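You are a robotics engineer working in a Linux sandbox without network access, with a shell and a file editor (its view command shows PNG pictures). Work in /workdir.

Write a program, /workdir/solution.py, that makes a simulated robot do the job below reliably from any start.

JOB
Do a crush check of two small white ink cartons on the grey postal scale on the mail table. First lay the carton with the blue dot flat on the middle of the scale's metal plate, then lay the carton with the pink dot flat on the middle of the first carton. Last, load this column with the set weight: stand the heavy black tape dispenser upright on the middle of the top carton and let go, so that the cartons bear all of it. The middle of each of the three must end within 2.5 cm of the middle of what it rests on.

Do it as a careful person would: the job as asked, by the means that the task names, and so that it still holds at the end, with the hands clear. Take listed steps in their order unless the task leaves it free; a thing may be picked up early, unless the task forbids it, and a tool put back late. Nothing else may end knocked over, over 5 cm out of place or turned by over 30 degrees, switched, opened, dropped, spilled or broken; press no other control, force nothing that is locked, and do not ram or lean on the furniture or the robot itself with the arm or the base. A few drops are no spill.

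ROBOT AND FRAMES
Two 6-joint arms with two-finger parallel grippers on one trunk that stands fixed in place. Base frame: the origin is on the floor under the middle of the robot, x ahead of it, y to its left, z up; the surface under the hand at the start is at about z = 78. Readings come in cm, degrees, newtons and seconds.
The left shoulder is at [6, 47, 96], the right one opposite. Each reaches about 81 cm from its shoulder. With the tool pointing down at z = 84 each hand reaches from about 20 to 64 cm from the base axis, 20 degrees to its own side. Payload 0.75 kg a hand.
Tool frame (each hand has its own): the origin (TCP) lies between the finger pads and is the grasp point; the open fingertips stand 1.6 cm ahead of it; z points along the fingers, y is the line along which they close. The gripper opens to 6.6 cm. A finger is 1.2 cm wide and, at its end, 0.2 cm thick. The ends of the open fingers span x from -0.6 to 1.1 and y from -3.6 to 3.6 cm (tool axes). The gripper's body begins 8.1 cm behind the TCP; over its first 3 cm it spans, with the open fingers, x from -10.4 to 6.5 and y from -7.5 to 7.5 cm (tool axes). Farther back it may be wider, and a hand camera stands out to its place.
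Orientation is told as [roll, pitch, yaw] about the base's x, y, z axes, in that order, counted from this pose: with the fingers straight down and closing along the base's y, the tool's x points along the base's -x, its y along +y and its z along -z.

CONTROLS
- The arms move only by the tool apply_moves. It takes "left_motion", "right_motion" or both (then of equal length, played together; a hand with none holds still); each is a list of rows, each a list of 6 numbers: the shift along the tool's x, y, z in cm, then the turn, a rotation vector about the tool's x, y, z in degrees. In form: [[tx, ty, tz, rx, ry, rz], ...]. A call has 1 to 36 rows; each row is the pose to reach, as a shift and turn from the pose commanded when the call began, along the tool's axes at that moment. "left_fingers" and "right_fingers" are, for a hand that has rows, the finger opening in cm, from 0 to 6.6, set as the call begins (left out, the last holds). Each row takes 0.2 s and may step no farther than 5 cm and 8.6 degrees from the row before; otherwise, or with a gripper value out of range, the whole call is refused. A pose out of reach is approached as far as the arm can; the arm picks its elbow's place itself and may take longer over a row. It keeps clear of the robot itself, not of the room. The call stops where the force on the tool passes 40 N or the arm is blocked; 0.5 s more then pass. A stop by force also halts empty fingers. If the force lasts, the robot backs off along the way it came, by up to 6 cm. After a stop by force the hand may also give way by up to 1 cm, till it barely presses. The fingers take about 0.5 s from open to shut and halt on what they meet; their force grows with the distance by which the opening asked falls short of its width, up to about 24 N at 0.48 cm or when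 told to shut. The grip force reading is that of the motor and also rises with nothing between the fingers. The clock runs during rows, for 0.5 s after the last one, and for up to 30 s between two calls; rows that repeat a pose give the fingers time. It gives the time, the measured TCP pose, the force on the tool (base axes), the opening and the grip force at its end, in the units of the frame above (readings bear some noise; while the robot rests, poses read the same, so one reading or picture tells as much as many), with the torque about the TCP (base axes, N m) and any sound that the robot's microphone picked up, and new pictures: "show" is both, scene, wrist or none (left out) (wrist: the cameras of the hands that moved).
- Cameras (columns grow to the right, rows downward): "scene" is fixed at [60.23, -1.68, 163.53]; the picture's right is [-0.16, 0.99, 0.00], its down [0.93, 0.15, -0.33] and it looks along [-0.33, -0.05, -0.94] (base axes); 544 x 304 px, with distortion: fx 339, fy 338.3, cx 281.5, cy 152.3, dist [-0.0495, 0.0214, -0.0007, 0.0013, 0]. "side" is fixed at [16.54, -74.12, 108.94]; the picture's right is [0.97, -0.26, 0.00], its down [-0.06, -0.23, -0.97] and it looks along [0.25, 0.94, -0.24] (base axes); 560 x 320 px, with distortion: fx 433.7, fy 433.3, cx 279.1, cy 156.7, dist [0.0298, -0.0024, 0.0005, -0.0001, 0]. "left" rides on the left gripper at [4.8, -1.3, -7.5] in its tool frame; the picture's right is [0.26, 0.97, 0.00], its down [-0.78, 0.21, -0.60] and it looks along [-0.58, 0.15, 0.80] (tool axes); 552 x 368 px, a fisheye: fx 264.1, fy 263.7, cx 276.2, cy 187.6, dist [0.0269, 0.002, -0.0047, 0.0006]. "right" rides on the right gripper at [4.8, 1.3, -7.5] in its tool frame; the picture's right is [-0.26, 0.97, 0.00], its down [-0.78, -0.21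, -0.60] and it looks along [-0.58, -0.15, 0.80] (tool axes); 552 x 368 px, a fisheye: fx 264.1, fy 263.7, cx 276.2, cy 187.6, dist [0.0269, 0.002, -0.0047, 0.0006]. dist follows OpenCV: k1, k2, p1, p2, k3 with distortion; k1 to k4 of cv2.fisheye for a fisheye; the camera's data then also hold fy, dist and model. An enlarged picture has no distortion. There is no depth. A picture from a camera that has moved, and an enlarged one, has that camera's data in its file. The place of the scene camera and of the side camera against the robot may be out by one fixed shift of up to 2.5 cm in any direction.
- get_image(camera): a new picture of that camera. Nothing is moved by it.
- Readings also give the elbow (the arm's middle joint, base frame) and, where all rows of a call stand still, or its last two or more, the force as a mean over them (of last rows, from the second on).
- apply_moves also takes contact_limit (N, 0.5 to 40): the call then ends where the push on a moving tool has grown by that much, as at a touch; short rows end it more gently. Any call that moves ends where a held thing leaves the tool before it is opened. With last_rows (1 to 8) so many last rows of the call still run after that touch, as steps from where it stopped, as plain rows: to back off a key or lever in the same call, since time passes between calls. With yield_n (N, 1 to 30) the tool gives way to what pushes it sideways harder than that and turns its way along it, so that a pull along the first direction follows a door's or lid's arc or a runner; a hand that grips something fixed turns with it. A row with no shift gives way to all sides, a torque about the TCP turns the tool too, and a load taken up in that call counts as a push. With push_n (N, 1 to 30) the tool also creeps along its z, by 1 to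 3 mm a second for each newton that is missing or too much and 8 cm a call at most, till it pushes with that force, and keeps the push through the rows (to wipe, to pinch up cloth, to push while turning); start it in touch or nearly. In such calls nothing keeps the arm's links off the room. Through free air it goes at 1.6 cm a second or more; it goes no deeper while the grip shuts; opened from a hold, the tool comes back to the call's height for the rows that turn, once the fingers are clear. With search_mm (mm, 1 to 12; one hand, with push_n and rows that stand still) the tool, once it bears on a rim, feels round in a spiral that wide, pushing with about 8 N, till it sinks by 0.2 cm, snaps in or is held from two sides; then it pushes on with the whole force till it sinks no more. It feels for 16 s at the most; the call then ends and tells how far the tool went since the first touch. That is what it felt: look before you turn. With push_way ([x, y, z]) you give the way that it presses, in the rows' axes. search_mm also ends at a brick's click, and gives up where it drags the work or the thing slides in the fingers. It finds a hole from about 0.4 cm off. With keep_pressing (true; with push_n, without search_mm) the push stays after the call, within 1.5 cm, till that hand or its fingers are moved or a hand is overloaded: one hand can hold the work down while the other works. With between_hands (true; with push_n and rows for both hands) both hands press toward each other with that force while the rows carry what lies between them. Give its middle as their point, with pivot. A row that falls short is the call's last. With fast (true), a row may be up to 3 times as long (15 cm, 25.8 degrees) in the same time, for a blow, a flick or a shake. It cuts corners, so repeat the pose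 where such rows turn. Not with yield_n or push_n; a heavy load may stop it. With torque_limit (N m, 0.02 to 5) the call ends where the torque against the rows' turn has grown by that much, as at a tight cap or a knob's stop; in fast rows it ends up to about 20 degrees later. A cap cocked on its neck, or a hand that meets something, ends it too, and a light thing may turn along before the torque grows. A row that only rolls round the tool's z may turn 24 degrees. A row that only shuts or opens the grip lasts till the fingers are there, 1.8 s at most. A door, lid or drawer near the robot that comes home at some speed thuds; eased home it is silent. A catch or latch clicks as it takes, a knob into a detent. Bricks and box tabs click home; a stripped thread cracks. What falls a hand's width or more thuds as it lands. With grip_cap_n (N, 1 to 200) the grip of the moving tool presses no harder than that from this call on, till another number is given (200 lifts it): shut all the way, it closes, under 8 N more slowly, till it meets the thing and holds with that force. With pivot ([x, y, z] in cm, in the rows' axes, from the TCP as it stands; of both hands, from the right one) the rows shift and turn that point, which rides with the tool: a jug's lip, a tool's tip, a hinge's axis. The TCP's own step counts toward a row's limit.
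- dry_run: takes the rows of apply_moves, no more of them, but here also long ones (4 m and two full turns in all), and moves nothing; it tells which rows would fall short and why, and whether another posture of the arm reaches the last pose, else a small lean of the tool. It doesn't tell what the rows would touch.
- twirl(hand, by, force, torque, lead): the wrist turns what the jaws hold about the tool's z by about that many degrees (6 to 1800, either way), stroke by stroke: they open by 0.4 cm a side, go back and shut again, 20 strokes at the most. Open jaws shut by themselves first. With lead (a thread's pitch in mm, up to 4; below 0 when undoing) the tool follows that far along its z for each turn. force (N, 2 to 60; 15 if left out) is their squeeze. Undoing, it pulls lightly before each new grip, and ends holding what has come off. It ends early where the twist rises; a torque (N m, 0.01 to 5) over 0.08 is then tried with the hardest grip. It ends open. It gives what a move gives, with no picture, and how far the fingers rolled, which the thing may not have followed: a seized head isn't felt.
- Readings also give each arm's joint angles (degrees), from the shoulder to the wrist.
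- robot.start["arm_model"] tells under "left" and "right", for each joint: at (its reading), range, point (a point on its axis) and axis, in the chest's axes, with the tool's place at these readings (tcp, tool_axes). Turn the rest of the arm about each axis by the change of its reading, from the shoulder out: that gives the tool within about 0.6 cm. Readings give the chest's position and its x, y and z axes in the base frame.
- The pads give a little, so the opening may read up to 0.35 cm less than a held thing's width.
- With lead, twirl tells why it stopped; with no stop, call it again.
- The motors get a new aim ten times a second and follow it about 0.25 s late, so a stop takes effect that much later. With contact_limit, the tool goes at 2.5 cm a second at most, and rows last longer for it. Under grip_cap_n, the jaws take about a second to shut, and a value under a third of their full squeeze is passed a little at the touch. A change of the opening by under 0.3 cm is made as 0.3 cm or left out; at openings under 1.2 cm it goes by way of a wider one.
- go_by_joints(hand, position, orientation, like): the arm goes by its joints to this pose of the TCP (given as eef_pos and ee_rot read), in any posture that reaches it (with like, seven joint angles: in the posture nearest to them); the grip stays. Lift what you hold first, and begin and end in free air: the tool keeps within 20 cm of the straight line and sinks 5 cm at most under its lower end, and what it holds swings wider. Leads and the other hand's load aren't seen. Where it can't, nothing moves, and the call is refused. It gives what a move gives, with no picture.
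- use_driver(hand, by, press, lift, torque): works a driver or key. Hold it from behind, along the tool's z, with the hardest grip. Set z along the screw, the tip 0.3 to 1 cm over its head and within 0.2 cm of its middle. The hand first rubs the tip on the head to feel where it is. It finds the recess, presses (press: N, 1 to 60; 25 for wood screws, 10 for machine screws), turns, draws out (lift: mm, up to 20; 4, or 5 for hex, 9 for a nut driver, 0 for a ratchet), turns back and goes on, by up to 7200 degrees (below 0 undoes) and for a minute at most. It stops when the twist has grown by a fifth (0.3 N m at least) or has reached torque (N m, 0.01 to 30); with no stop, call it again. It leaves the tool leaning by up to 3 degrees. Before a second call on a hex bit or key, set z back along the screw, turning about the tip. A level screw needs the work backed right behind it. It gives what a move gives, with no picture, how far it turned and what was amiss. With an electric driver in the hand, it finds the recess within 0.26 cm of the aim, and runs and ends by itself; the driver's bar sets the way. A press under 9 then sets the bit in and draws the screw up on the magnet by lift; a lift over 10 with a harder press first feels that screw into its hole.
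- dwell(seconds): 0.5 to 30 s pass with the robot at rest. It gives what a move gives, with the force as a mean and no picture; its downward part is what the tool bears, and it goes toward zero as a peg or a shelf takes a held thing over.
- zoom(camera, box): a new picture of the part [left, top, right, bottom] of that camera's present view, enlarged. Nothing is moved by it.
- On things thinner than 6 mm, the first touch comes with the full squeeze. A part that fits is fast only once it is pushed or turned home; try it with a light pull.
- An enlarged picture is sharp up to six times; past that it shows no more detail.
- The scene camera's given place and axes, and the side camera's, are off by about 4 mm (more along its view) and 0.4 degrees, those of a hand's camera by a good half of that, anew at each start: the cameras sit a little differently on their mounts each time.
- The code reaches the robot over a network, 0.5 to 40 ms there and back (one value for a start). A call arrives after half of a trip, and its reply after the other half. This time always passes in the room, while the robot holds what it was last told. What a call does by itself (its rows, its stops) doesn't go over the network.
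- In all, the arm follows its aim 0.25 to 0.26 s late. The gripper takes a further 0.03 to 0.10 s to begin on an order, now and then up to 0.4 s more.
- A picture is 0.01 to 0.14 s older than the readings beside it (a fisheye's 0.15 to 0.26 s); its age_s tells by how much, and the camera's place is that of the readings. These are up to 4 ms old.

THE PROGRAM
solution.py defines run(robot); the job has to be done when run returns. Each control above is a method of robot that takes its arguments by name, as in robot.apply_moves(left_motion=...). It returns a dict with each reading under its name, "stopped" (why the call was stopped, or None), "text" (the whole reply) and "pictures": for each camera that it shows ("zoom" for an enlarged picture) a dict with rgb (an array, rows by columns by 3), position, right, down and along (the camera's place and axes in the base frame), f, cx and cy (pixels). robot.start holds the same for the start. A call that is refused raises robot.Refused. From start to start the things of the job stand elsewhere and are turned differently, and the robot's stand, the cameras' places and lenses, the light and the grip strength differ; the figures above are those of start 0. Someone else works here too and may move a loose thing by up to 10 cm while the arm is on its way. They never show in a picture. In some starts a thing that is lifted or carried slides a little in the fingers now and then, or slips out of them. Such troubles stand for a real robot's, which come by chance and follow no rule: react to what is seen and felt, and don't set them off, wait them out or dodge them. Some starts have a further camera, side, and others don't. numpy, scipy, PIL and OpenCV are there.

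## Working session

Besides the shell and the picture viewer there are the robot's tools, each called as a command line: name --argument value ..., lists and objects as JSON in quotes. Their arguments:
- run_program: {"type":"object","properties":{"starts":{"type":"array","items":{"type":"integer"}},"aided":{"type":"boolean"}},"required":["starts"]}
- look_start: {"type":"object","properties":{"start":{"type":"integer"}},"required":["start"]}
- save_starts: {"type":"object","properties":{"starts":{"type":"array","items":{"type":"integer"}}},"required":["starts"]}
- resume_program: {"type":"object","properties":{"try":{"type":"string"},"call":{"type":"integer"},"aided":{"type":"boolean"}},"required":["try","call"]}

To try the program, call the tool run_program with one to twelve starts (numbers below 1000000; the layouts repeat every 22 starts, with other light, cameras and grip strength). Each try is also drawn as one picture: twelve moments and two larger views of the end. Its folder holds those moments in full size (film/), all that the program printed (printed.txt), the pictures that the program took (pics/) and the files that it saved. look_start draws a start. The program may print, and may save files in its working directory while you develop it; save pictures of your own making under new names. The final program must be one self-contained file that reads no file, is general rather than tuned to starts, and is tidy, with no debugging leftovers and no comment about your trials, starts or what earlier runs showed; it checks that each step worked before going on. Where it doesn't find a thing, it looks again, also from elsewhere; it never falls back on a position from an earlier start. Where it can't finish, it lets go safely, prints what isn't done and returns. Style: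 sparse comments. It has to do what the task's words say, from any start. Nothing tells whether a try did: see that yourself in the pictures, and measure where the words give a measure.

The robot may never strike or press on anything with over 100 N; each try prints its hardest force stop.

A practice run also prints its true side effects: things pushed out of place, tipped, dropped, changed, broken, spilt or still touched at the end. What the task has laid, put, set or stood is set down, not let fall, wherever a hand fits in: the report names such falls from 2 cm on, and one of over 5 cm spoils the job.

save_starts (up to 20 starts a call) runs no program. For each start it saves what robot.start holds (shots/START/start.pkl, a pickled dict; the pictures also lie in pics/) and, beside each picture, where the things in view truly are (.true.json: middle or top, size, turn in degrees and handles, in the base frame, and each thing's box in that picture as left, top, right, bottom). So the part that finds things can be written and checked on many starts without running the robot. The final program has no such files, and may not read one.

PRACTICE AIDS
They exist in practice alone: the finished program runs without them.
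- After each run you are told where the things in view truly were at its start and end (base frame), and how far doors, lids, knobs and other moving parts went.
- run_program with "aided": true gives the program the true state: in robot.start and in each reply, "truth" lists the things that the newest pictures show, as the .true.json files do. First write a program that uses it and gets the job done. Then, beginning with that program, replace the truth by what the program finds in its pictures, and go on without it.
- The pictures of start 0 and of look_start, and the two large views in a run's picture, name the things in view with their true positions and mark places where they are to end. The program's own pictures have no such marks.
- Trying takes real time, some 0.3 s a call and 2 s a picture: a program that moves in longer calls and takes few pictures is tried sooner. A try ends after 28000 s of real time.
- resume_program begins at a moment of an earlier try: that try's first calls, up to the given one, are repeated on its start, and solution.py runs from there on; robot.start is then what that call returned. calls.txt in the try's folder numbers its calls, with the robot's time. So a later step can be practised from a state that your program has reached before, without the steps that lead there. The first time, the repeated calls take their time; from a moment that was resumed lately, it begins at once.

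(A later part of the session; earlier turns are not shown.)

```bash
cd /workdir; ls; ls src dev runs; wc -l src/*; cat src/a_geom.py src/b_view.py
```

```text
dev
pics
runs
shots
solution.py
src
start0
dev:
__pycache__
build.sh
cam.py
core.py
dviews.pkl
exp.py
kin.py
lib0.py
m1.png
m2.png
mont.py
summ.py
t1.py
t2.py
t3.py
t4.py
t5.py
t6.py
t_scene.py
util.py

runs:
003_start0
004_start0
005_start0
006_start16
007_start21

src:
a_geom.py
b_view.py
c_things.py
d_find.py
e_arm.py
   91 src/a_geom.py
   68 src/b_view.py
  195 src/c_things.py
  158 src/d_find.py
  200 src/e_arm.py
  712 total
"""Crush check: stack two ink cartons on the postal scale and load them with the tape dispenser.

Lengths are in cm, angles in degrees, poses are 4x4 matrices. The frame of a thing has its
origin under its middle, x along its length and z up.
"""
import cv2
import numpy as np
from scipy.spatial.transform import Rotation

TABLE = 78.0
UP = np.array([0.0, 0.0, 1.0])
TOOL_DOWN = np.diag([-1.0, 1.0, -1.0, 1.0])


# ---------------------------------------------------------------- geometry

def pose(position=(0, 0, 0), turn=(0, 0, 0)):
    T = np.eye(4)
    T[:3, :3] = Rotation.from_rotvec(turn, degrees=True).as_matrix()
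    T[:3, 3] = position
    return T


def flat(x, y, z, yaw):
    return pose((x, y, z), (0, 0, yaw))


def inv(T):
    return np.linalg.inv(T)


def apply(T, points):
    return np.asarray(points, float) @ T[:3, :3].T + T[:3, 3]


def unit(v):
    return v / (np.linalg.norm(v, axis=-1, keepdims=True) + 1e-12)


def turn_of(R):
    return Rotation.from_matrix(R[:3, :3]).as_rotvec(degrees=True)


def yaw_of(T):
    return np.degrees(np.arctan2(T[1, 0], T[0, 0]))


def tilt_of(T):
    return np.degrees(np.arccos(np.clip(T[2, 2], -1, 1)))


def levelled(T, z=None):
    return flat(T[0, 3], T[1, 3], T[2, 3] if z is None else z, yaw_of(T))


def apart(A, B):
    return np.linalg.norm(A[:2, 3] - B[:2, 3])


def nudged(T, step):
    """T shifted by step[:3] and turned about its own origin by step[3:], in base axes."""
    N = pose(turn=step[3:]) @ T
    N[:3, 3] = T[:3, 3] + step[:3]
    return N


def difference(A, B):
    """The step for which nudged(B, step) is A."""
    return np.r_[A[:3, 3] - B[:3, 3], turn_of(A[:3, :3] @ B[:3, :3].T)]


def box_distance(points, low, high):
    d = np.maximum(np.asarray(low) - points, points - np.asarray(high))
    return np.linalg.norm(np.maximum(d, 0), axis=-1) + np.minimum(d.max(-1), 0)


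def along(corners, spacing):
    """Evenly spaced points of a polyline, and its tangents there."""
    corners = np.asarray(corners, float)
    points, tangents = [], []
    for a, b in zip(corners[:-1], corners[1:]):
        n = max(1, round(np.linalg.norm(b - a) / spacing))
        points.append(a + (b - a) * ((np.arange(n) + 0.5) / n)[:, None])
        tangents.append(np.tile(unit(b - a), (n, 1)))
    return np.vstack(points), np.vstack(tangents)


def rectangle(x0, x1, y0, y1, z):
    return [(x0, y0, z), (x1, y0, z), (x1, y1, z), (x0, y1, z), (x0, y0, z)]


# ---------------------------------------------------------------- pictures

class View:
    """A picture with its camera."""

    def __init__(self, picture):
        self.rgb = np.asarray(picture["rgb"], np.float32)
        u, _, v = np.linalg.svd(np.array([picture[k] for k in ("right", "down", "along")], float).T)
        self.axes, self.position = u @ v, np.array(picture["position"], float)
        self.focal = np.array([picture["f"], picture.get("fy", picture["f"])])
        self.centre = np.array([picture["cx"], picture["cy"]])
        self.fisheye = picture.get("model") == "fisheye"
        self.dist = np.array(picture.get("dist", np.zeros(5)), float)
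        self.open = np.zeros(self.rgb.shape[:2], np.uint8)
        self.open[3:-3, 3:-3] = 1
        if self.fisheye:
            v, u = np.indices(self.open.shape)
            self.open[np.hypot(u - self.centre[0], v - self.centre[1]) > 1.07 * self.focal[0]] = 0
        grey = self.rgb.mean(-1)
        light = self.rgb[(grey > np.percentile(grey, 70)) & (self.rgb.max(-1) < 254)]
        if len(light) > 500:
            white = np.median(light, 0)
            self.rgb = self.rgb * (white.mean() / white).astype(np.float32)

    def project(self, points):
        x, y, z = np.moveaxis((np.asarray(points, float) - self.position) @ self.axes, -1, 0)
        if self.fisheye:
            r = np.hypot(x, y) + 1e-9
            t = np.minimum(np.arctan2(r, z), 1.5)
            gain = t * np.polyval(np.r_[self.dist[3::-1], 1], t * t) / r
            return np.stack([x * gain, y * gain], -1) * self.focal + self.centre
        z = np.maximum(z, 0.1)
        x, y = np.clip(x / z, -3, 3), np.clip(y / z, -3, 3)
        k1, k2, p1, p2, k3 = self.dist
        r2 = x * x + y * y
        gain = 1 + r2 * (k1 + r2 * (k2 + r2 * k3))
        return np.stack([x * gain + 2 * p1 * x * y + p2 * (r2 + 2 * x * x),
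                         y * gain + 2 * p2 * x * y + p1 * (r2 + 2 * y * y)], -1) * self.focal + self.centre

    def colours(self, pixels):
        return cv2.remap(self.rgb, pixels.astype(np.float32), None, cv2.INTER_LINEAR, borderMode=cv2.BORDER_REPLICATE)

    def shows(self, pixels):
        u, v = np.moveaxis(np.rint(pixels).astype(int), -1, 0)
        return self.open[np.clip(v, 0, self.open.shape[0] - 1), np.clip(u, 0, self.open.shape[1] - 1)] > 0

    def hide(self, corners, margin=4):
        """Leave out the part of the picture that a convex body covers."""
        corners = np.asarray(corners, float)
        t = np.linspace(0, 1, 5)[:, None, None, None]
        pixels = self.project((corners[:, None] * t + corners[None] * (1 - t)).reshape(-1, 3))
        hull = cv2.convexHull(np.rint(pixels).astype(np.int32))
        cv2.fillConvexPoly(self.open, hull, 0)
        cv2.polylines(self.open, [hull], True, 0, 2 * margin)

    def move(self, T):
        self.axes, self.position = T[:3, :3] @ self.axes, apply(T, self.position)

    def box_round(self, points, margin=12):
        pixels = self.project(points)
        size = self.open.shape[::-1]
        box = np.clip([pixels.min(0) - margin, pixels.max(0) + margin], 0, size).astype(int)
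        return box.ravel().tolist() if (box[1] - box[0]).min() > 20 else None

    def pixels_per_cm(self, point):
        return self.focal[0] / np.linalg.norm(point - self.position)
```

```bash
cd /workdir; cat src/c_things.py
```

```text
# ---------------------------------------------------------------- the things

ANY = (0.0, 0.0, 0.0)
DARKER = (-1 / 3, -1 / 3, -1 / 3)
LIGHTER = (1 / 3, 1 / 3, 1 / 3)
YELLOWER = (0.5, 0.5, -1.0)


class Edges:
    """Points on edges of a thing; `inner` is the colour that the inner side has more of."""

    def __init__(self, name, points, tangents, outward, inner, weight=1.0):
        self.name, self.points, self.tangents, self.outward = name, points, tangents, outward
        self.inner, self.weight = inner, weight

    def only(self, keep):
        return Edges(self.name, self.points[keep], self.tangents[keep], self.outward[keep], self.inner, self.weight)


def painted(name, corners, spacing, inner, weight=1.0):
    """The border of a patch on a top face, given anticlockwise."""
    points, tangents = along(corners, spacing)
    return Edges(name, points, tangents, np.cross(tangents, UP), inner, weight)


class Thing:
    """A known shape. `pose` is where it was last seen."""

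    def __init__(self, name):
        self.name, self.pose = name, None

    def clear(self, points, eye):
        """Whether the lines of sight through the points miss the thing."""
        steps = np.sinh(np.linspace(-3, 3, 31))
        return self.distance(points[:, None] + unit(points - eye)[:, None] * steps[:, None]).min(1) > 0

    def outline(self, name, lines, radius, eye, inner, weight=1.0, knobs=()):
        """The parts of rounded edges and corners (knobs) that stand against the background."""
        points, tangents = (np.vstack(part) for part in zip(*(along(line, 0.5) for line in lines)))
        across = np.abs((unit(points - eye) * tangents).sum(1)) < 0.85
        points, side = points[across], unit(np.cross(tangents, points - eye))[across]
        points, outward = np.vstack([points, points]), np.vstack([side, -side])
        for knob in knobs:
            a = np.arange(12)[:, None] * np.pi / 6
            u = unit(np.cross(knob - eye, (0.3, 0.9, 0.1)))
            outward = np.vstack([outward, u * np.cos(a) + np.cross(unit(knob - eye), u) * np.sin(a)])
            points = np.vstack([points, np.tile(knob, (12, 1))])
        points = points + radius * outward
        edges = Edges(name, points, np.cross(outward, unit(points - eye)), outward, inner, weight)
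        return edges.only(self.clear(points + 0.08 * outward, eye))

    def corners(self):
        x, y, z = self.size
        return np.array([(a * x / 2, b * y / 2, c * z) for a in (-1, 1) for b in (-1, 1) for c in (0, 1)])


class Dot:
    """The coloured dot of a carton by itself."""

    def __init__(self, colour):
        a = np.linspace(0, 2 * np.pi, 49)
        self.circle = painted("mark", np.c_[1.8 * np.cos(a), 1.8 * np.sin(a), np.full(49, 2.4)], 1, colour)

    def edges(self, eye):
        return [self.circle]


class Carton(Thing):
    size = (9.0, 6.0, 2.4)
    mark_height = 2.4

    def __init__(self, name, colour):
        super().__init__(name)
        self.colour, self.dot = colour, Dot(colour)

    def distance(self, points):
        return box_distance(points, (-4.5, -3, 0), (4.5, 3, 2.4))

    def edges(self, eye):
        foot = [rectangle(-4.5, 4.5, -3, 3, 0)]
        return [self.dot.circle,
                painted("rim", rectangle(-4.5, 4.5, -3, 3, 2.4), 0.35, ANY),
                self.outline("foot", foot, 0, eye, ANY, 0.2)]

    def likeness(self, plan):
        """How much each place of a plan view looks like the thing, and how it would be turned."""
        colour = plan.rgb @ np.float32(self.colour)
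        grey = plan.rgb.mean(-1)
        disc = plan.mean(colour, lambda x, y: np.hypot(x, y) < 1.45)
        ring = [lambda x, y, a=a: (abs(np.hypot(x, y) - 2.45) < 0.3) & (np.cos(np.arctan2(y, x) - a) > 0.8)
                for a in np.arange(6) * np.pi / 3]
        around = np.sort([plan.mean(colour, part) for part in ring], 0)
        light = np.sort([plan.mean(grey, part) for part in ring], 0)[1]
        darker = light > plan.mean(grey, lambda x, y: np.hypot(x, y) < 1.45)
        return (disc - around[-2] - 0.5 * (around[-2] - around[1])) / (light + 60) * darker, None


class Dispenser(Thing):
    size = (15.0, 5.8, 7.2)
    mark_height = 6.5
    half, rounding = 2.88, 0.5
    wall = np.array([(-7.0, 0.5), (-7.0, 2.26), (-6.5, 3.07), (-5.2, 3.86), (-4.0, 4.56), (-3.2, 4.71),
                     (-2.4, 4.41), (-1.4, 3.96), (-0.3, 3.43), (1.0, 3.08), (2.3, 2.92), (3.7, 2.82),
                     (5.0, 3.3), (5.75, 4.3), (6.15, 5.25), (7.0, 5.25), (7.0, 0.5)])
    roll = (-2.75, 3.89, 3.33)
    tape_end = (6.6, 5.8)
    tape_half = 0.99

    def distance(self, points):
        x, y, z = np.moveaxis(points, -1, 0)
        top = self.wall[1:-1]
        slope = np.interp(x, (top[1:, 0] + top[:-1, 0]) / 2, np.diff(top[:, 1]) / np.diff(top[:, 0]))
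        above = (z - np.interp(x, *top.T)) / np.hypot(1, slope)
        r = self.rounding
        d = np.stack([abs(x) - self.wall[-1, 0], abs(y) - self.half + r, np.maximum(above, self.wall[0, 1] - z)], -1)
        body = np.linalg.norm(np.maximum(d, 0), axis=-1) + np.minimum(d.max(-1), 0) - r
        from_hub = np.hypot(x - self.roll[0], z - self.roll[1])
        roll = np.maximum(from_hub - self.roll[2], abs(y) - self.tape_half)
        hub = np.maximum(from_hub - 1.5, abs(y) - 2.3)
        return np.minimum(body, np.minimum(roll, hub))

    def edges(self, eye):
        side = self.half - self.rounding
        loop = np.vstack([self.wall, self.wall[:1]])
        lines = [np.insert(loop, 1, y, axis=1) for y in (-side, side)]
        lines += [[(x, -side, z), (x, side, z)] for x, z in self.wall[[0, -1]]]
        knobs = [np.array([x, y, z]) for x, z in self.wall[[0, 1, 2, -3, -2, -1]] for y in (-side, side)]
        (cx, cz, r), (ex, ez), h = self.roll, self.tape_end, self.tape_half
        leaves = np.arctan2(ez - cz, ex - cx) + np.arccos(r / np.hypot(ex - cx, ez - cz))
        a = np.linspace(leaves, 3.0, 14)
        path = np.vstack([[ex, ez], np.c_[cx + r * np.cos(a), cz + r * np.sin(a)]])
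        tape = []
        for s in (-1, 1):
            points, tangents = along(np.insert(path, 1, s * h, axis=1), 0.35)
            sight = unit(points - eye)
            facing = (np.cross(tangents, (0, 1, 0)) * sight).sum(1) > 0.2
            beside = points[:, [0, 2]] + sight[:, [0, 2]] * (0.3 / np.maximum(abs(sight[:, 1:2]), 0.1))
            on_roll = (s * sight[:, 1] < 0.02) & (np.hypot(*(beside - (cx, cz)).T) < r + 0.7)
            outward = np.tile((0.0, s, 0.0), (len(points), 1))
            tape.append(Edges("mark", points, tangents, outward, YELLOWER).only(facing & ~on_roll))
        end = painted("end", [(ex, -0.8 * h, ez), (ex, 0.8 * h, ez)], 0.25, YELLOWER)
        away = np.array([cx - eye[0], cz - eye[2]])
        back = np.arctan2(-away[1], -away[0]) + np.arccos(min(1.0, r / np.linalg.norm(away)))
        out = np.tile((np.cos(back), 0.0, np.sin(back)), (6, 1))
        limb = np.c_[np.full(6, cx), np.linspace(-0.8 * h, 0.8 * h, 6), np.full(6, cz)] + r * out
        limb = Edges("end", limb, np.tile((0.0, 1.0, 0.0), (6, 1)), out, YELLOWER).only(out[:, 0] < -0.3)
        return tape + [end, limb, self.outline("rim", lines, self.rounding, eye, DARKER, 0.7, knobs)]

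    def likeness(self, plan):
        yellow = plan.rgb @ np.float32(YELLOWER)
        grey = plan.rgb.mean(-1)

        def score(yaw):
            def part(image, x0, x1, y0, y1):
                return plan.mean(image, lambda x, y: (x > x0) & (x < x1) & (y > y0) & (y < y1), yaw)
            strip = np.minimum(part(yellow, -5, 0, -0.7, 0.7), part(yellow, 0, 5, -0.7, 0.7))
            light = part(grey, -5, 5, -0.7, 0.7)
            flanks = [(-5, 5, -2.3, -1.3), (-5, 5, 1.3, 2.3)]
            beside = np.maximum(*(part(yellow, *f) for f in flanks))
            dark = np.minimum(*(part(grey, *f) for f in flanks))
            return (strip - beside) / (light + 60) * np.clip(3 * (1 - dark / (light + 1)), 0, 1)

        return plan.best_turn(score, np.arange(0, 180, 9))


class Scale(Thing):
    """Its origin lies under the middle of the plate, with the panel toward -x."""
    size = (18.0, 20.0, 4.4)
    mark_height = 3.1
    display = (-13.45, -10.95, -3.2, 3.2)

    def distance(self, points):
        body = box_distance(points, (-14.3, -9.3, 0.7), (8.3, 9.3, 2.3)) - 0.7
        return np.minimum(body, box_distance(points, (-9, -10, 3.9), (9, 10, 4.4)))

    def edges(self, eye):
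        lines = [rectangle(-14.3, 8.3, -9.3, 9.3, z) for z in (0.7, 2.3)]
        return [painted("mark", rectangle(*self.display, self.mark_height), 0.4, LIGHTER),
                painted("rim", rectangle(-9, 9, -10, 10, 4.4), 0.8, ANY),
                self.outline("foot", lines, 0.7, eye, DARKER, 0.3)]

    def likeness(self, plan):
        grey = np.log(plan.rgb.mean(-1) + 15)

        def score(yaw):
            def part(x0, x1, y0, y1):
                return plan.mean(grey, lambda x, y: (x > x0) & (x < x1) & (y > y0) & (y < y1), yaw)
            lit = np.minimum(part(-1, 1, -2.9, 0), part(-1, 1, 0, 2.9))
            panel = np.max([part(-2.3, -1.5, -3, 3), part(1.5, 2.3, -3, 3),
                            part(-1.2, 1.2, -4.5, -3.5), part(-1.2, 1.2, 3.5, 4.5)], 0)
            return lit - panel

        return plan.best_turn(score, np.arange(0, 180, 9))
```

```bash
cd /workdir; cat src/d_find.py
```

```text
# ---------------------------------------------------------------- finding things

class Plan:
    """A view resampled on a level plane, as seen from straight above."""
    cell = 0.25

    def __init__(self, view, z, area):
        self.xs, self.ys = np.arange(area[0], area[1], self.cell), np.arange(area[2], area[3], self.cell)
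        x, y = np.meshgrid(self.xs, self.ys, indexing="ij")
        pixels = view.project(np.stack([x, y, np.full_like(x, z)], -1))
        self.rgb, self.seen = view.colours(pixels), view.shows(pixels)

    def mean(self, image, inside, yaw=0.0):
        x, y = np.mgrid[-24:25, -24:25] * self.cell
        c, s = np.cos(np.radians(yaw)), np.sin(np.radians(yaw))
        kernel = inside(c * x + s * y, c * y - s * x).astype(np.float32)
        return cv2.filter2D(image, -1, kernel / kernel.sum())

    @staticmethod
    def best_turn(score, yaws):
        scores = np.array([score(yaw) for yaw in yaws])
        return scores.max(0), yaws[scores.argmax(0)]

    def peaks(self, score, count, least):
        score = np.where(self.seen, score, -1).astype(np.float32)
        for _ in range(count):
            i, j = np.unravel_index(score.argmax(), score.shape)
            if score[i, j] < least:
                return
            yield i, j
            cv2.circle(score, (int(j), int(i)), int(4 / self.cell), -1, -1)


class Trace:
    """The edges of a thing at a pose, with the picture's contrast across them."""

    def __init__(self, view, thing, T, reach):
        groups = thing.edges(apply(inv(T), view.position))

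        def joined(value):
            return np.concatenate([value(g) for g in groups])

        points = joined(lambda g: g.points)
        pixels = view.project(apply(T, points))
        ahead = view.project(apply(T, points + 0.05 * joined(lambda g: g.tangents))) - pixels
        out = view.project(apply(T, points + 0.05 * joined(lambda g: g.outward))) - pixels
        ahead = unit(ahead)
        normals = ahead[:, ::-1] * (1, -1)
        normals *= np.sign((normals * out).sum(1))[:, None]
        keep = view.shows(pixels)
        self.all_names = joined(lambda g: np.full(len(g.points), g.name))
        self.names, self.points, self.pixels, self.normals = (a[keep] for a in (self.all_names, points, pixels, normals))
        self.weights = joined(lambda g: np.full(len(g.points), g.weight))[keep]
        if not keep.any():
            return
        inner = joined(lambda g: np.tile(g.inner, (len(g.points), 1)))[keep]
        self.offsets = np.arange(-np.ceil(reach) - 1, np.ceil(reach) + 1.1, 0.5)
        across = self.pixels[:, None] + self.normals[:, None] * self.offsets[:, None]
        colours = np.mean([view.colours(across + k * ahead[keep][:, None]) for k in (-2, -1, 0, 1, 2)], 0)
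        step = colours[:, :-4] - colours[:, 4:]
        self.offsets = self.offsets[2:-2]
        signed = (step * inner[:, None]).sum(-1)
        contrast = np.where(inner.any(1)[:, None], signed, np.linalg.norm(step, axis=-1) / 1.7)
        self.contrast = contrast / (colours.mean((1, 2))[:, None] + 60) * view.shows(across[:, 2:-2])

    def nearest(self, reach):
        """Offset and contrast of the most likely edge across each point."""
        c = self.contrast
        peak = (c[:, 1:-1] >= c[:, :-2]) & (c[:, 1:-1] >= c[:, 2:])
        merit = np.sqrt(np.maximum(c[:, 1:-1], 0)) * peak * np.exp(-0.7 * (self.offsets[1:-1] / reach) ** 2)
        rows, k = np.arange(len(c)), merit.argmax(1) + 1
        a, b, d = c[rows, k - 1], c[rows, k], c[rows, k + 1]
        fine = np.clip(0.25 * (d - a) / (2 * b - a - d + 1e-9), -0.5, 0.5)
        return self.offsets[k] + fine, b * (merit.max(1) > 0)


class Sighting:
    """A fitted pose, with the share of the thing's edges that the picture bears out."""

    def __init__(self, view, thing, T):
        self.pose = T
        near = max(1.0, 0.07 * view.pixels_per_cm(T[:3, 3]))
        trace = Trace(view, thing, T, 3 * near)
        self.quality = self.mark = self.rim = self.shown = 0.0
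        if len(trace.points) < 20:
            return
        offsets, contrast = trace.nearest(3 * near)
        good = (abs(offsets) < near) * np.clip(contrast / 0.02, 0, 1)
        self.mark, self.rim = (good[trace.names == n].sum() / max(12, (trace.names == n).sum()) for n in ("mark", "rim"))
        self.shown = len(trace.points) / len(trace.all_names)
        self.quality = self.mark * self.rim


def fit(view, thing, start, prior, slack, reaches=(0.9, 0.7, 0.5, 0.35, 0.25, 0.15, 0.15)):
    """Pull the pose onto the picture's edges. `slack` is how far each of its six values may leave the prior."""
    T = start
    for reach in reaches:
        reach = max(2.0, reach * view.pixels_per_cm(T[:3, 3]))
        trace = Trace(view, thing, T, reach)
        if len(trace.points) < 20:
            break
        offsets, contrast = trace.nearest(reach)
        trust = trace.weights * np.clip(contrast / 0.05, 0, 1)
        moved = [view.project(apply(nudged(T, 0.01 * e), trace.points)) - trace.pixels for e in np.eye(6)]
        J = np.stack([(m * trace.normals).sum(1) / 0.01 for m in moved], 1)
        hold = 1 / np.square(slack)
        step = np.zeros(6)
        for width in (0.6, 0.4, 0.3, 0.25):
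            w = trust / (1 + ((offsets - J @ step) / (width * reach)) ** 2) ** 2 / max(1.0, reach / 3) ** 2
            step = np.linalg.solve((J.T * w) @ J + np.diag(hold), (J.T * w) @ offsets + hold * difference(prior, T))
        T = nudged(T, step)
    return Sighting(view, thing, T)


def carton_turns(view, carton, x, y, z):
    """The likeliest yaws of a carton whose dot is at (x, y), from its rim and its line of print."""
    yaws = np.arange(0, 360, 3)
    rim = painted("rim", rectangle(-4.5, 4.5, -3, 3, 2.4), 0.3, ANY)
    line = np.linspace((3.35, -2.3, 2.4), (3.35, 2.3, 2.4), 30)
    scores = []
    for yaw in yaws:
        T = flat(x, y, z, yaw)
        pixels = view.project(apply(T, rim.points[:, None] + rim.outward[:, None] * np.linspace(-0.45, 0.45, 7)[:, None]))
        c = np.log(view.colours(pixels) + 30)
        steps = np.minimum(np.linalg.norm(c[:, 2:] - c[:, :-2], axis=-1), 0.25) * view.shows(pixels[:, 3:4])
        rows = np.log(view.colours(view.project(apply(T, line + np.array([[[-0.75, 0, 0]], [[0, 0, 0]], [[0.7, 0, 0]]])))) + 30)
        before, text, after = rows.mean((1, 2))
        scores.append(np.mean([part.mean(0).max() for part in np.array_split(steps, 10)])
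                      + 0.7 * np.clip(min(before, after) - text, 0, 0.25))
    scores = np.maximum(scores[:60], scores[60:])
    tops = np.flatnonzero((scores >= np.roll(scores, 1)) & (scores >= np.roll(scores, -1)))
    return yaws[tops[np.argsort(-scores[tops])][:2]]


def search(view, thing, area, z, slack, count=3):
    """The best sighting of a thing that stands at height z within area (x0, x1, y0, y1), or None."""
    plan = Plan(view, z + thing.mark_height, area)
    score, yaws = thing.likeness(plan)
    best = None
    for i, j in plan.peaks(score, count, max(0.012, 0.3 * (score * plan.seen).max())):
        x, y = plan.xs[i], plan.ys[j]
        if isinstance(thing, Carton):
            start = flat(x, y, z, 0)
            dot = fit(view, thing.dot, start, start, (3, 3, slack[2], 0.1, 0.1, 0.1), (1.0, 0.6, 0.3))
            if dot.mark < 0.4:
                continue
            starts = [flat(*dot.pose[:3, 3], yaw) for yaw in carton_turns(view, thing, *dot.pose[:3, 3])]
        elif isinstance(thing, Scale):
            starts = [flat(x, y, z, yaws[i, j] + half) @ pose((12.2, 0, 0)) for half in (0, 180)]
        else:
            starts = [flat(x, y, z, yaws[i, j] + half) @ pose((s, 0, 0)) for half in (0, 180) for s in (-0.9, 0.5)]
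        for start in starts:
            seen = fit(view, thing, start, levelled(start, z), slack)
            if best is None or seen.quality > best.quality:
                best = seen
    return best
```

```bash
cd /workdir; cat src/e_arm.py; cat dev/build.sh dev/exp.py dev/util.py
```

```text
# ---------------------------------------------------------------- arms

FULL_OPEN = 6.6
TIP = np.array([0.35, 0.0, 1.55])
WRIST = 20.0


def tool_pose(position, orientation):
    return pose(position, Rotation.from_euler("xyz", orientation, degrees=True).as_rotvec(degrees=True)) @ TOOL_DOWN


def finger_section(u, opening):
    """Extent of a finger u cm above its tip: x from, x to, inner y, outer y, z."""
    return (-0.15 - 0.33 * u, 0.85 + 0.33 * u, opening / 2 + 0.085 * u,
            opening / 2 + min(0.22 + 0.43 * u, 2.7), TIP[2] - u)


def finger_corners(side, opening, levels):
    sections = [finger_section(u, opening) for u in levels]
    return [(x, side * y, z) for x0, x1, y0, y1, z in sections for x in (x0, x1) for y in (y0, y1)]


class Fingertips:
    """The outline of the open fingertips in the hand's own camera."""

    def edges(self, eye):
        lines = [("rim", (-1.12, 3.555, -1.445), (-0.13, 3.3, 1.555), (-1, -1, 0), 0.2),
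                 ("mark", (-0.13, 3.3, 1.555), (0.82, 3.3, 1.555), (0, 0, 1), 0.12),
                 ("rim", (0.85, 3.5, 1.555), (1.45, 4.79, -1.445), (1, 1, 0), 0.2)]
        edges = []
        for mirror in np.array([(1, 1, 1), (1, -1, 1)], float):
            for name, a, b, outward, spacing in lines:
                points, tangents = along([a * mirror, b * mirror], spacing)
                edges.append(Edges(name, points, tangents, np.tile(outward * mirror, (len(points), 1)), DARKER))
        return edges


class Link:
    """The robot, with its newest readings."""

    def __init__(self, robot):
        self.robot, self.now = robot, dict(robot.start)

    def call(self, name, **arguments):
        reply = getattr(self.robot, name)(**arguments)
        self.now.update(reply)
        return reply


class Arm:
    """One arm. Its joints stick, so every command leads each joint by the lag last seen on it."""
    joints = [0, 1, 3, 4, 5, 6]

    def __init__(self, link, side):
        self.link, self.side = link, side
        model = link.now["arm_model"][side]
        chest = np.array(link.now["chest position"])
        self.zero = np.array(model["at"])[self.joints]
        self.pivots = np.array(model["point"])[self.joints] + chest
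        self.axes = unit(np.array(model["axis"])[self.joints])
        self.tcp = np.array(model["tcp"]) + chest
        self.shoulder = self.pivots[1]
        self.aim = self.tool
        self.lag = np.array([[-0.2, -1.6, -0.5, -0.2, -0.4, -0.3], [0.2, 0.6, 0.6, 0.2, 0.3, 0.2]])
        self.mount, self.mount_quality = np.eye(4), 0.0
        self.lens = View(link.now["pictures"][side])
        self.lens.move(inv(self.tool))

    def read(self, name):
        return self.link.now[f"{self.side}_{name}"]

    @property
    def tool(self):
        return tool_pose(self.read("eef_pos"), self.read("ee_rot"))

    @property
    def angles(self):
        return np.array(self.read("joint angles"))[self.joints]

    def jacobian(self, angles):
        T, pivots, axes = np.eye(4), [], []
        for pivot, axis, angle in zip(self.pivots, self.axes, angles - self.zero):
            pivots.append(apply(T, pivot))
            axes.append(T[:3, :3] @ axis)
            T = T @ pose(pivot, axis * angle) @ pose(-pivot)
        return np.vstack([np.radians(np.cross(axes, apply(T, self.tcp) - pivots)).T, np.transpose(axes)])

    @staticmethod
    def in_joints(J, step):
        return np.linalg.solve(J.T @ J + 1e-5 * np.eye(6), J.T @ step)

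    def anchor(self):
        """Make the commanded pose known exactly. Only in free air."""
        position = np.add(self.read("eef_pos"), UP).round(2).tolist()
        orientation = list(self.read("ee_rot"))
        try:
            self.link.call("go_by_joints", hand=self.side, position=position, orientation=orientation,
                           like=list(self.read("joint angles")))
            self.aim = tool_pose(position, orientation)
        except self.link.robot.Refused:
            pass

    def slack(self):
        return self.in_joints(self.jacobian(self.angles), difference(self.aim, self.tool))

    def send(self, poses, **options):
        """Command a run of poses. False if the arm stopped or fell short."""
        for k in range(0, len(poses), 36):
            part = poses[k:k + 36]
            rows = [np.r_[D[:3, 3], turn_of(D)].tolist() for D in inv(self.aim) @ np.array(part)]
            reply = self.link.call("apply_moves", **{f"{self.side}_motion": rows}, **options)
            self.aim = part[-1]
            if reply["stopped"] or "as far as the arm can" in reply["text"]:
                self.aim = self.tool
                return False
        return True

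    def follow(self, path, learn=True, **options):
        """Take the tool through the path's poses, one a row."""
        angles, here, slack = self.angles, self.tool, self.slack()
        J, poses, run = self.jacobian(angles), [], np.zeros(6)
        for k, T in enumerate(path):
            step = self.in_joints(J, difference(T, here))
            rising, moving = step > 0, abs(step) > 0.04
            lead = np.where(rising, np.maximum(self.lag[1], slack), np.minimum(self.lag[0], slack))
            slack = np.where(moving, lead, slack)
            if k == 0:
                poses.append(nudged(here, J @ slack))
            run = np.where(moving, np.where(run * step > 0, run, 0) + step, run)
            angles, here = angles + step, T
            J = self.jacobian(angles)
            poses.append(nudged(T, J @ slack))
        before = self.angles
        if not self.send(self.in_short_rows(poses), **options):
            return False
        if learn:
            sure = (abs(run) > 0.15) & (abs(self.angles - before) > 0.15)
            for j in np.flatnonzero(sure):
                way = int(run[j] > 0)
                change = 0.7 * (self.slack()[j] - self.lag[way, j])
                self.lag[way, j] += change
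                self.lag[1 - way, j] += 0.4 * change
        return True

    def in_short_rows(self, poses):
        rows, last = [], self.aim
        for T in poses:
            step = difference(T, last)
            n = int(max(np.linalg.norm(step[:3]) / 4.5, np.linalg.norm(step[3:]) / 8)) + 1
            rows += [nudged(last, step * (i + 1) / n) for i in range(n)]
            last = T
        return rows

    def line(self, target, pace=2.5, **options):
        """A straight move at about `pace` cm a row, eased at both ends."""
        here = self.tool
        step = difference(target, here)
        n = int(max(np.linalg.norm(step[:3]) / pace, np.linalg.norm(step[3:]) / (2 * pace))) + 1
        t = np.arange(1, n + 1) / n
        if n > 3:
            t = np.arange(1, n + 3) / (n + 2)
            t = 0.5 * t + 0.25 * (1 - np.cos(np.pi * t))
        return self.follow([nudged(here, step * s) for s in t], **options)

    def miss(self, target):
        """How far the fingertips are from where the target has them, in the target's axes."""
        return apply(inv(target) @ self.tool, TIP) - TIP

    def settle(self, target, within=(0.3, 0.3, 0.3), pace=2.5, tries=4):
        for _ in range(tries):
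            if not self.line(target, pace):
                return False
            if (abs(self.miss(target)) < within).all() and np.linalg.norm(difference(target, self.tool)[3:]) < 1.5:
                break
        return True

    def fingers(self, opening, **options):
        self.send([self.aim] * 4, **{f"{self.side}_fingers": opening}, **options)

    def look(self, points=None):
        """A view from the hand, enlarged round the points if any are given."""
        box = None
        if points is not None:
            tips = [(0, -4.5, 0), (0, 4.5, 0), (-1, 0, 0)]
            box = self.lens.box_round(np.vstack([apply(inv(self.tool), points), tips]))
        reply = self.link.call("zoom", camera=self.side, box=box) if box else self.link.call("get_image", camera=self.side)
        return self.view_of(reply["pictures"]["zoom" if box else self.side])

    def view_of(self, picture):
        view, tool, opening = View(picture), self.tool, self.read("opening")
        if opening > FULL_OPEN - 0.1 and self.mount_quality < 0.95:
            tips = fit(view, Fingertips(), tool @ self.mount, tool, (0.3, 0.3, 0.3, 0.02, 0.02, 0.02), (0.5, 0.4, 0.3, 0.2, 0.1, 0.05))
            if tips.quality > max(0.7, self.mount_quality):
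                self.mount, self.mount_quality = inv(tool) @ tips.pose, tips.quality
        view.move(tool @ inv(tool @ self.mount))
        for side in (-1, 1):
            view.hide(apply(tool, finger_corners(side, opening, (0, 5.7)) + [(2.5 * x, side * (opening / 2 + 0.5), -7) for x in (-1, 1)]))
        return view


cd /workdir/src; cat [a-z]_*.py > ../dev/core.py
from util import *
def grasp(x,z,pitch,flip=0,roll=0):
    return flat(x,0,z,flip)@pose(turn=(roll,0,0))@pose(turn=(0,-pitch,0))@TOOL_DOWN@pose(-TIP)
def up(T,h): return pose((0,0,h))@T
def tru(link,k):
    for t in link.now.get('truth',[]):
        if t['name']==NAMES[k]: return {a:t[a] for a in t if a in('centre','yaw','tilt','foot_top_z')}
def measure(arm,th,T,wide=False):
    v=arm.look(apply(T,th.corners()))
    if wide: r=search(v,th,(T[0,3]-6,T[0,3]+6,T[1,3]-6,T[1,3]+6),T[2,3],(5,5,1.5,3,3,20))
    else: r=fit(v,th,T,T,(2,2,1,2,2,4))
    P=r.pose
    if isinstance(th,Carton) and P[:3,0]@T[:3,0]<0: P=P@flat(0,0,0,180)
    print('  see',th.name,difference(P,T),'q %.2f %.2f'%(r.mark,r.rim),'mount',arm.mount[:3,3],'%.2f'%arm.mount_quality)
    return P
def pick(link,arm,th,T,G,top):
    arm.settle(up(T@G,top+5)); T=measure(arm,th,T,True)
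    for h in (top+1,top+1,top/2):
        arm.settle(up(T@G,h),(0.2,0.06,0.2),1.0); print('  miss',arm.miss(up(T@G,h)),link.now['time']); T=measure(arm,th,T)
    arm.settle(T@G,(0.25,0.1,0.25),0.6); print('  miss',arm.miss(T@G),arm.lag.round(1).tolist()); T=measure(arm,th,T); print(tru(link,th.name))
    arm.fingers(0); print('  closed',arm.read('opening'),arm.read('grip_force'),arm.read('ft_force'))
    H=inv(arm.tool)@T
    arm.settle(up(arm.tool,4),pace=1); print('  lifted',arm.read('opening'),arm.read('ft_force'),arm.lag.round(1).tolist()); P=measure(arm,th,arm.tool@H); print(tru(link,th.name))
    return T,inv(arm.tool)@P
def put(link,arm,th,T,H):
    tgt=T@inv(H); arm.settle(up(tgt,1.5),pace=1)
    for i in range(7):
        arm.follow([up(arm.tool,-0.5)],learn=i<2); print('  down %.2f'%(arm.tool[2,3]-tgt[2,3]),arm.read('ft_force'),arm.slack())
    arm.fingers(6.6); print('  open %.2f'%(arm.tool[2,3]-tgt[2,3])); arm.line(up(arm.tool,7),1); measure(arm,th,T); print(tru(link,th.name))
import json,glob,pickle,numpy as np,cv2,sys
from core import *
from cam import tile
np.set_printoptions(precision=2,suppress=True,linewidth=200)
NAMES={'blue':'cyan ink box','pink':'magenta ink box','disp':'tape dispenser','scale':'postal scale pan'}
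def things(): return {'blue':Carton('blue',(-1.,0,1.)),'pink':Carton('pink',(1.,-1.,0.)),'disp':Dispenser('disp'),'scale':Scale('scale')}
def tpose(t):
    n=t['name']
    if 'ink' in n: return flat(*t['centre'][:2],t['centre'][2]-1.2,t['yaw']-90)
    if 'disp' in n: return flat(*t['centre'][:2],t['centre'][2]-3.6,t['yaw']+180)
    return flat(*t['top'][:2],78,t['yaw']+90)
def truth(s):
    T={}
    for f in glob.glob(f'/workdir/shots/{s%22}/pics/*.true.json')+glob.glob(f'/workdir/shots/{s%22+22}/pics/*.true.json'):
        for t in json.load(open(f))['things']: T[t['name']]=t
    return {k:tpose(T[n]) for k,n in NAMES.items()}
def draw(im,view,thing,T,k=1):
    tr=Trace(view,thing,T,3)
    for p,n in zip(tr.pixels,tr.names):
        cv2.circle(im,(int(((p[0]+.5)*k-.5)*16),int(((p[1]+.5)*k-.5)*16)),14,{'mark':(0,0,255),'rim':(0,200,0)}.get(n,(255,0,255)),-1,cv2.LINE_AA,4)
    return im
def img(pic,k=1): return cv2.resize(np.ascontiguousarray(pic['rgb'][:,:,::-1]),None,fx=k,fy=k,interpolation=cv2.INTER_CUBIC)
def err(T,G,sym=False):
    d=difference(T,G)
    if sym and abs(d[5])+abs(d[4])+abs(d[3])>90: d=difference(T@flat(0,0,0,180),G)
    return d
class Group(Thing):
    def __init__(s,parts,O): s.parts=[(t,inv(O)@T) for t,T in parts]
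    def edges(s,eye):
        out=[]
        for t,T in s.parts:
            for g in t.edges(apply(inv(T),eye)):
                out.append(Edges(g.name,apply(T,g.points),g.tangents@T[:3,:3].T,g.outward@T[:3,:3].T,g.inner,g.weight))
        return out
def fingers(view,tool,opening=6.6):
    for s in(-1,1):
        o=opening/2
        pts=[(x,s*(o+y),z) for x0,x1,y0,y1,z in [(-0.6,0.9,0,0.3,1.6),(-2.9,3.0,0.4,2.7,-4.0),(-2.5,2.5,0.5,2.7,-7)] for x in(x0,x1) for y in (y0,y1)]
        view.hide(apply(tool,pts))
def toolpose(st,h): return pose(st[h+'_eef_pos'],Rotation.from_euler('xyz',st[h+'_ee_rot'],degrees=True).as_rotvec(degrees=True))@TOOL_DOWN
```

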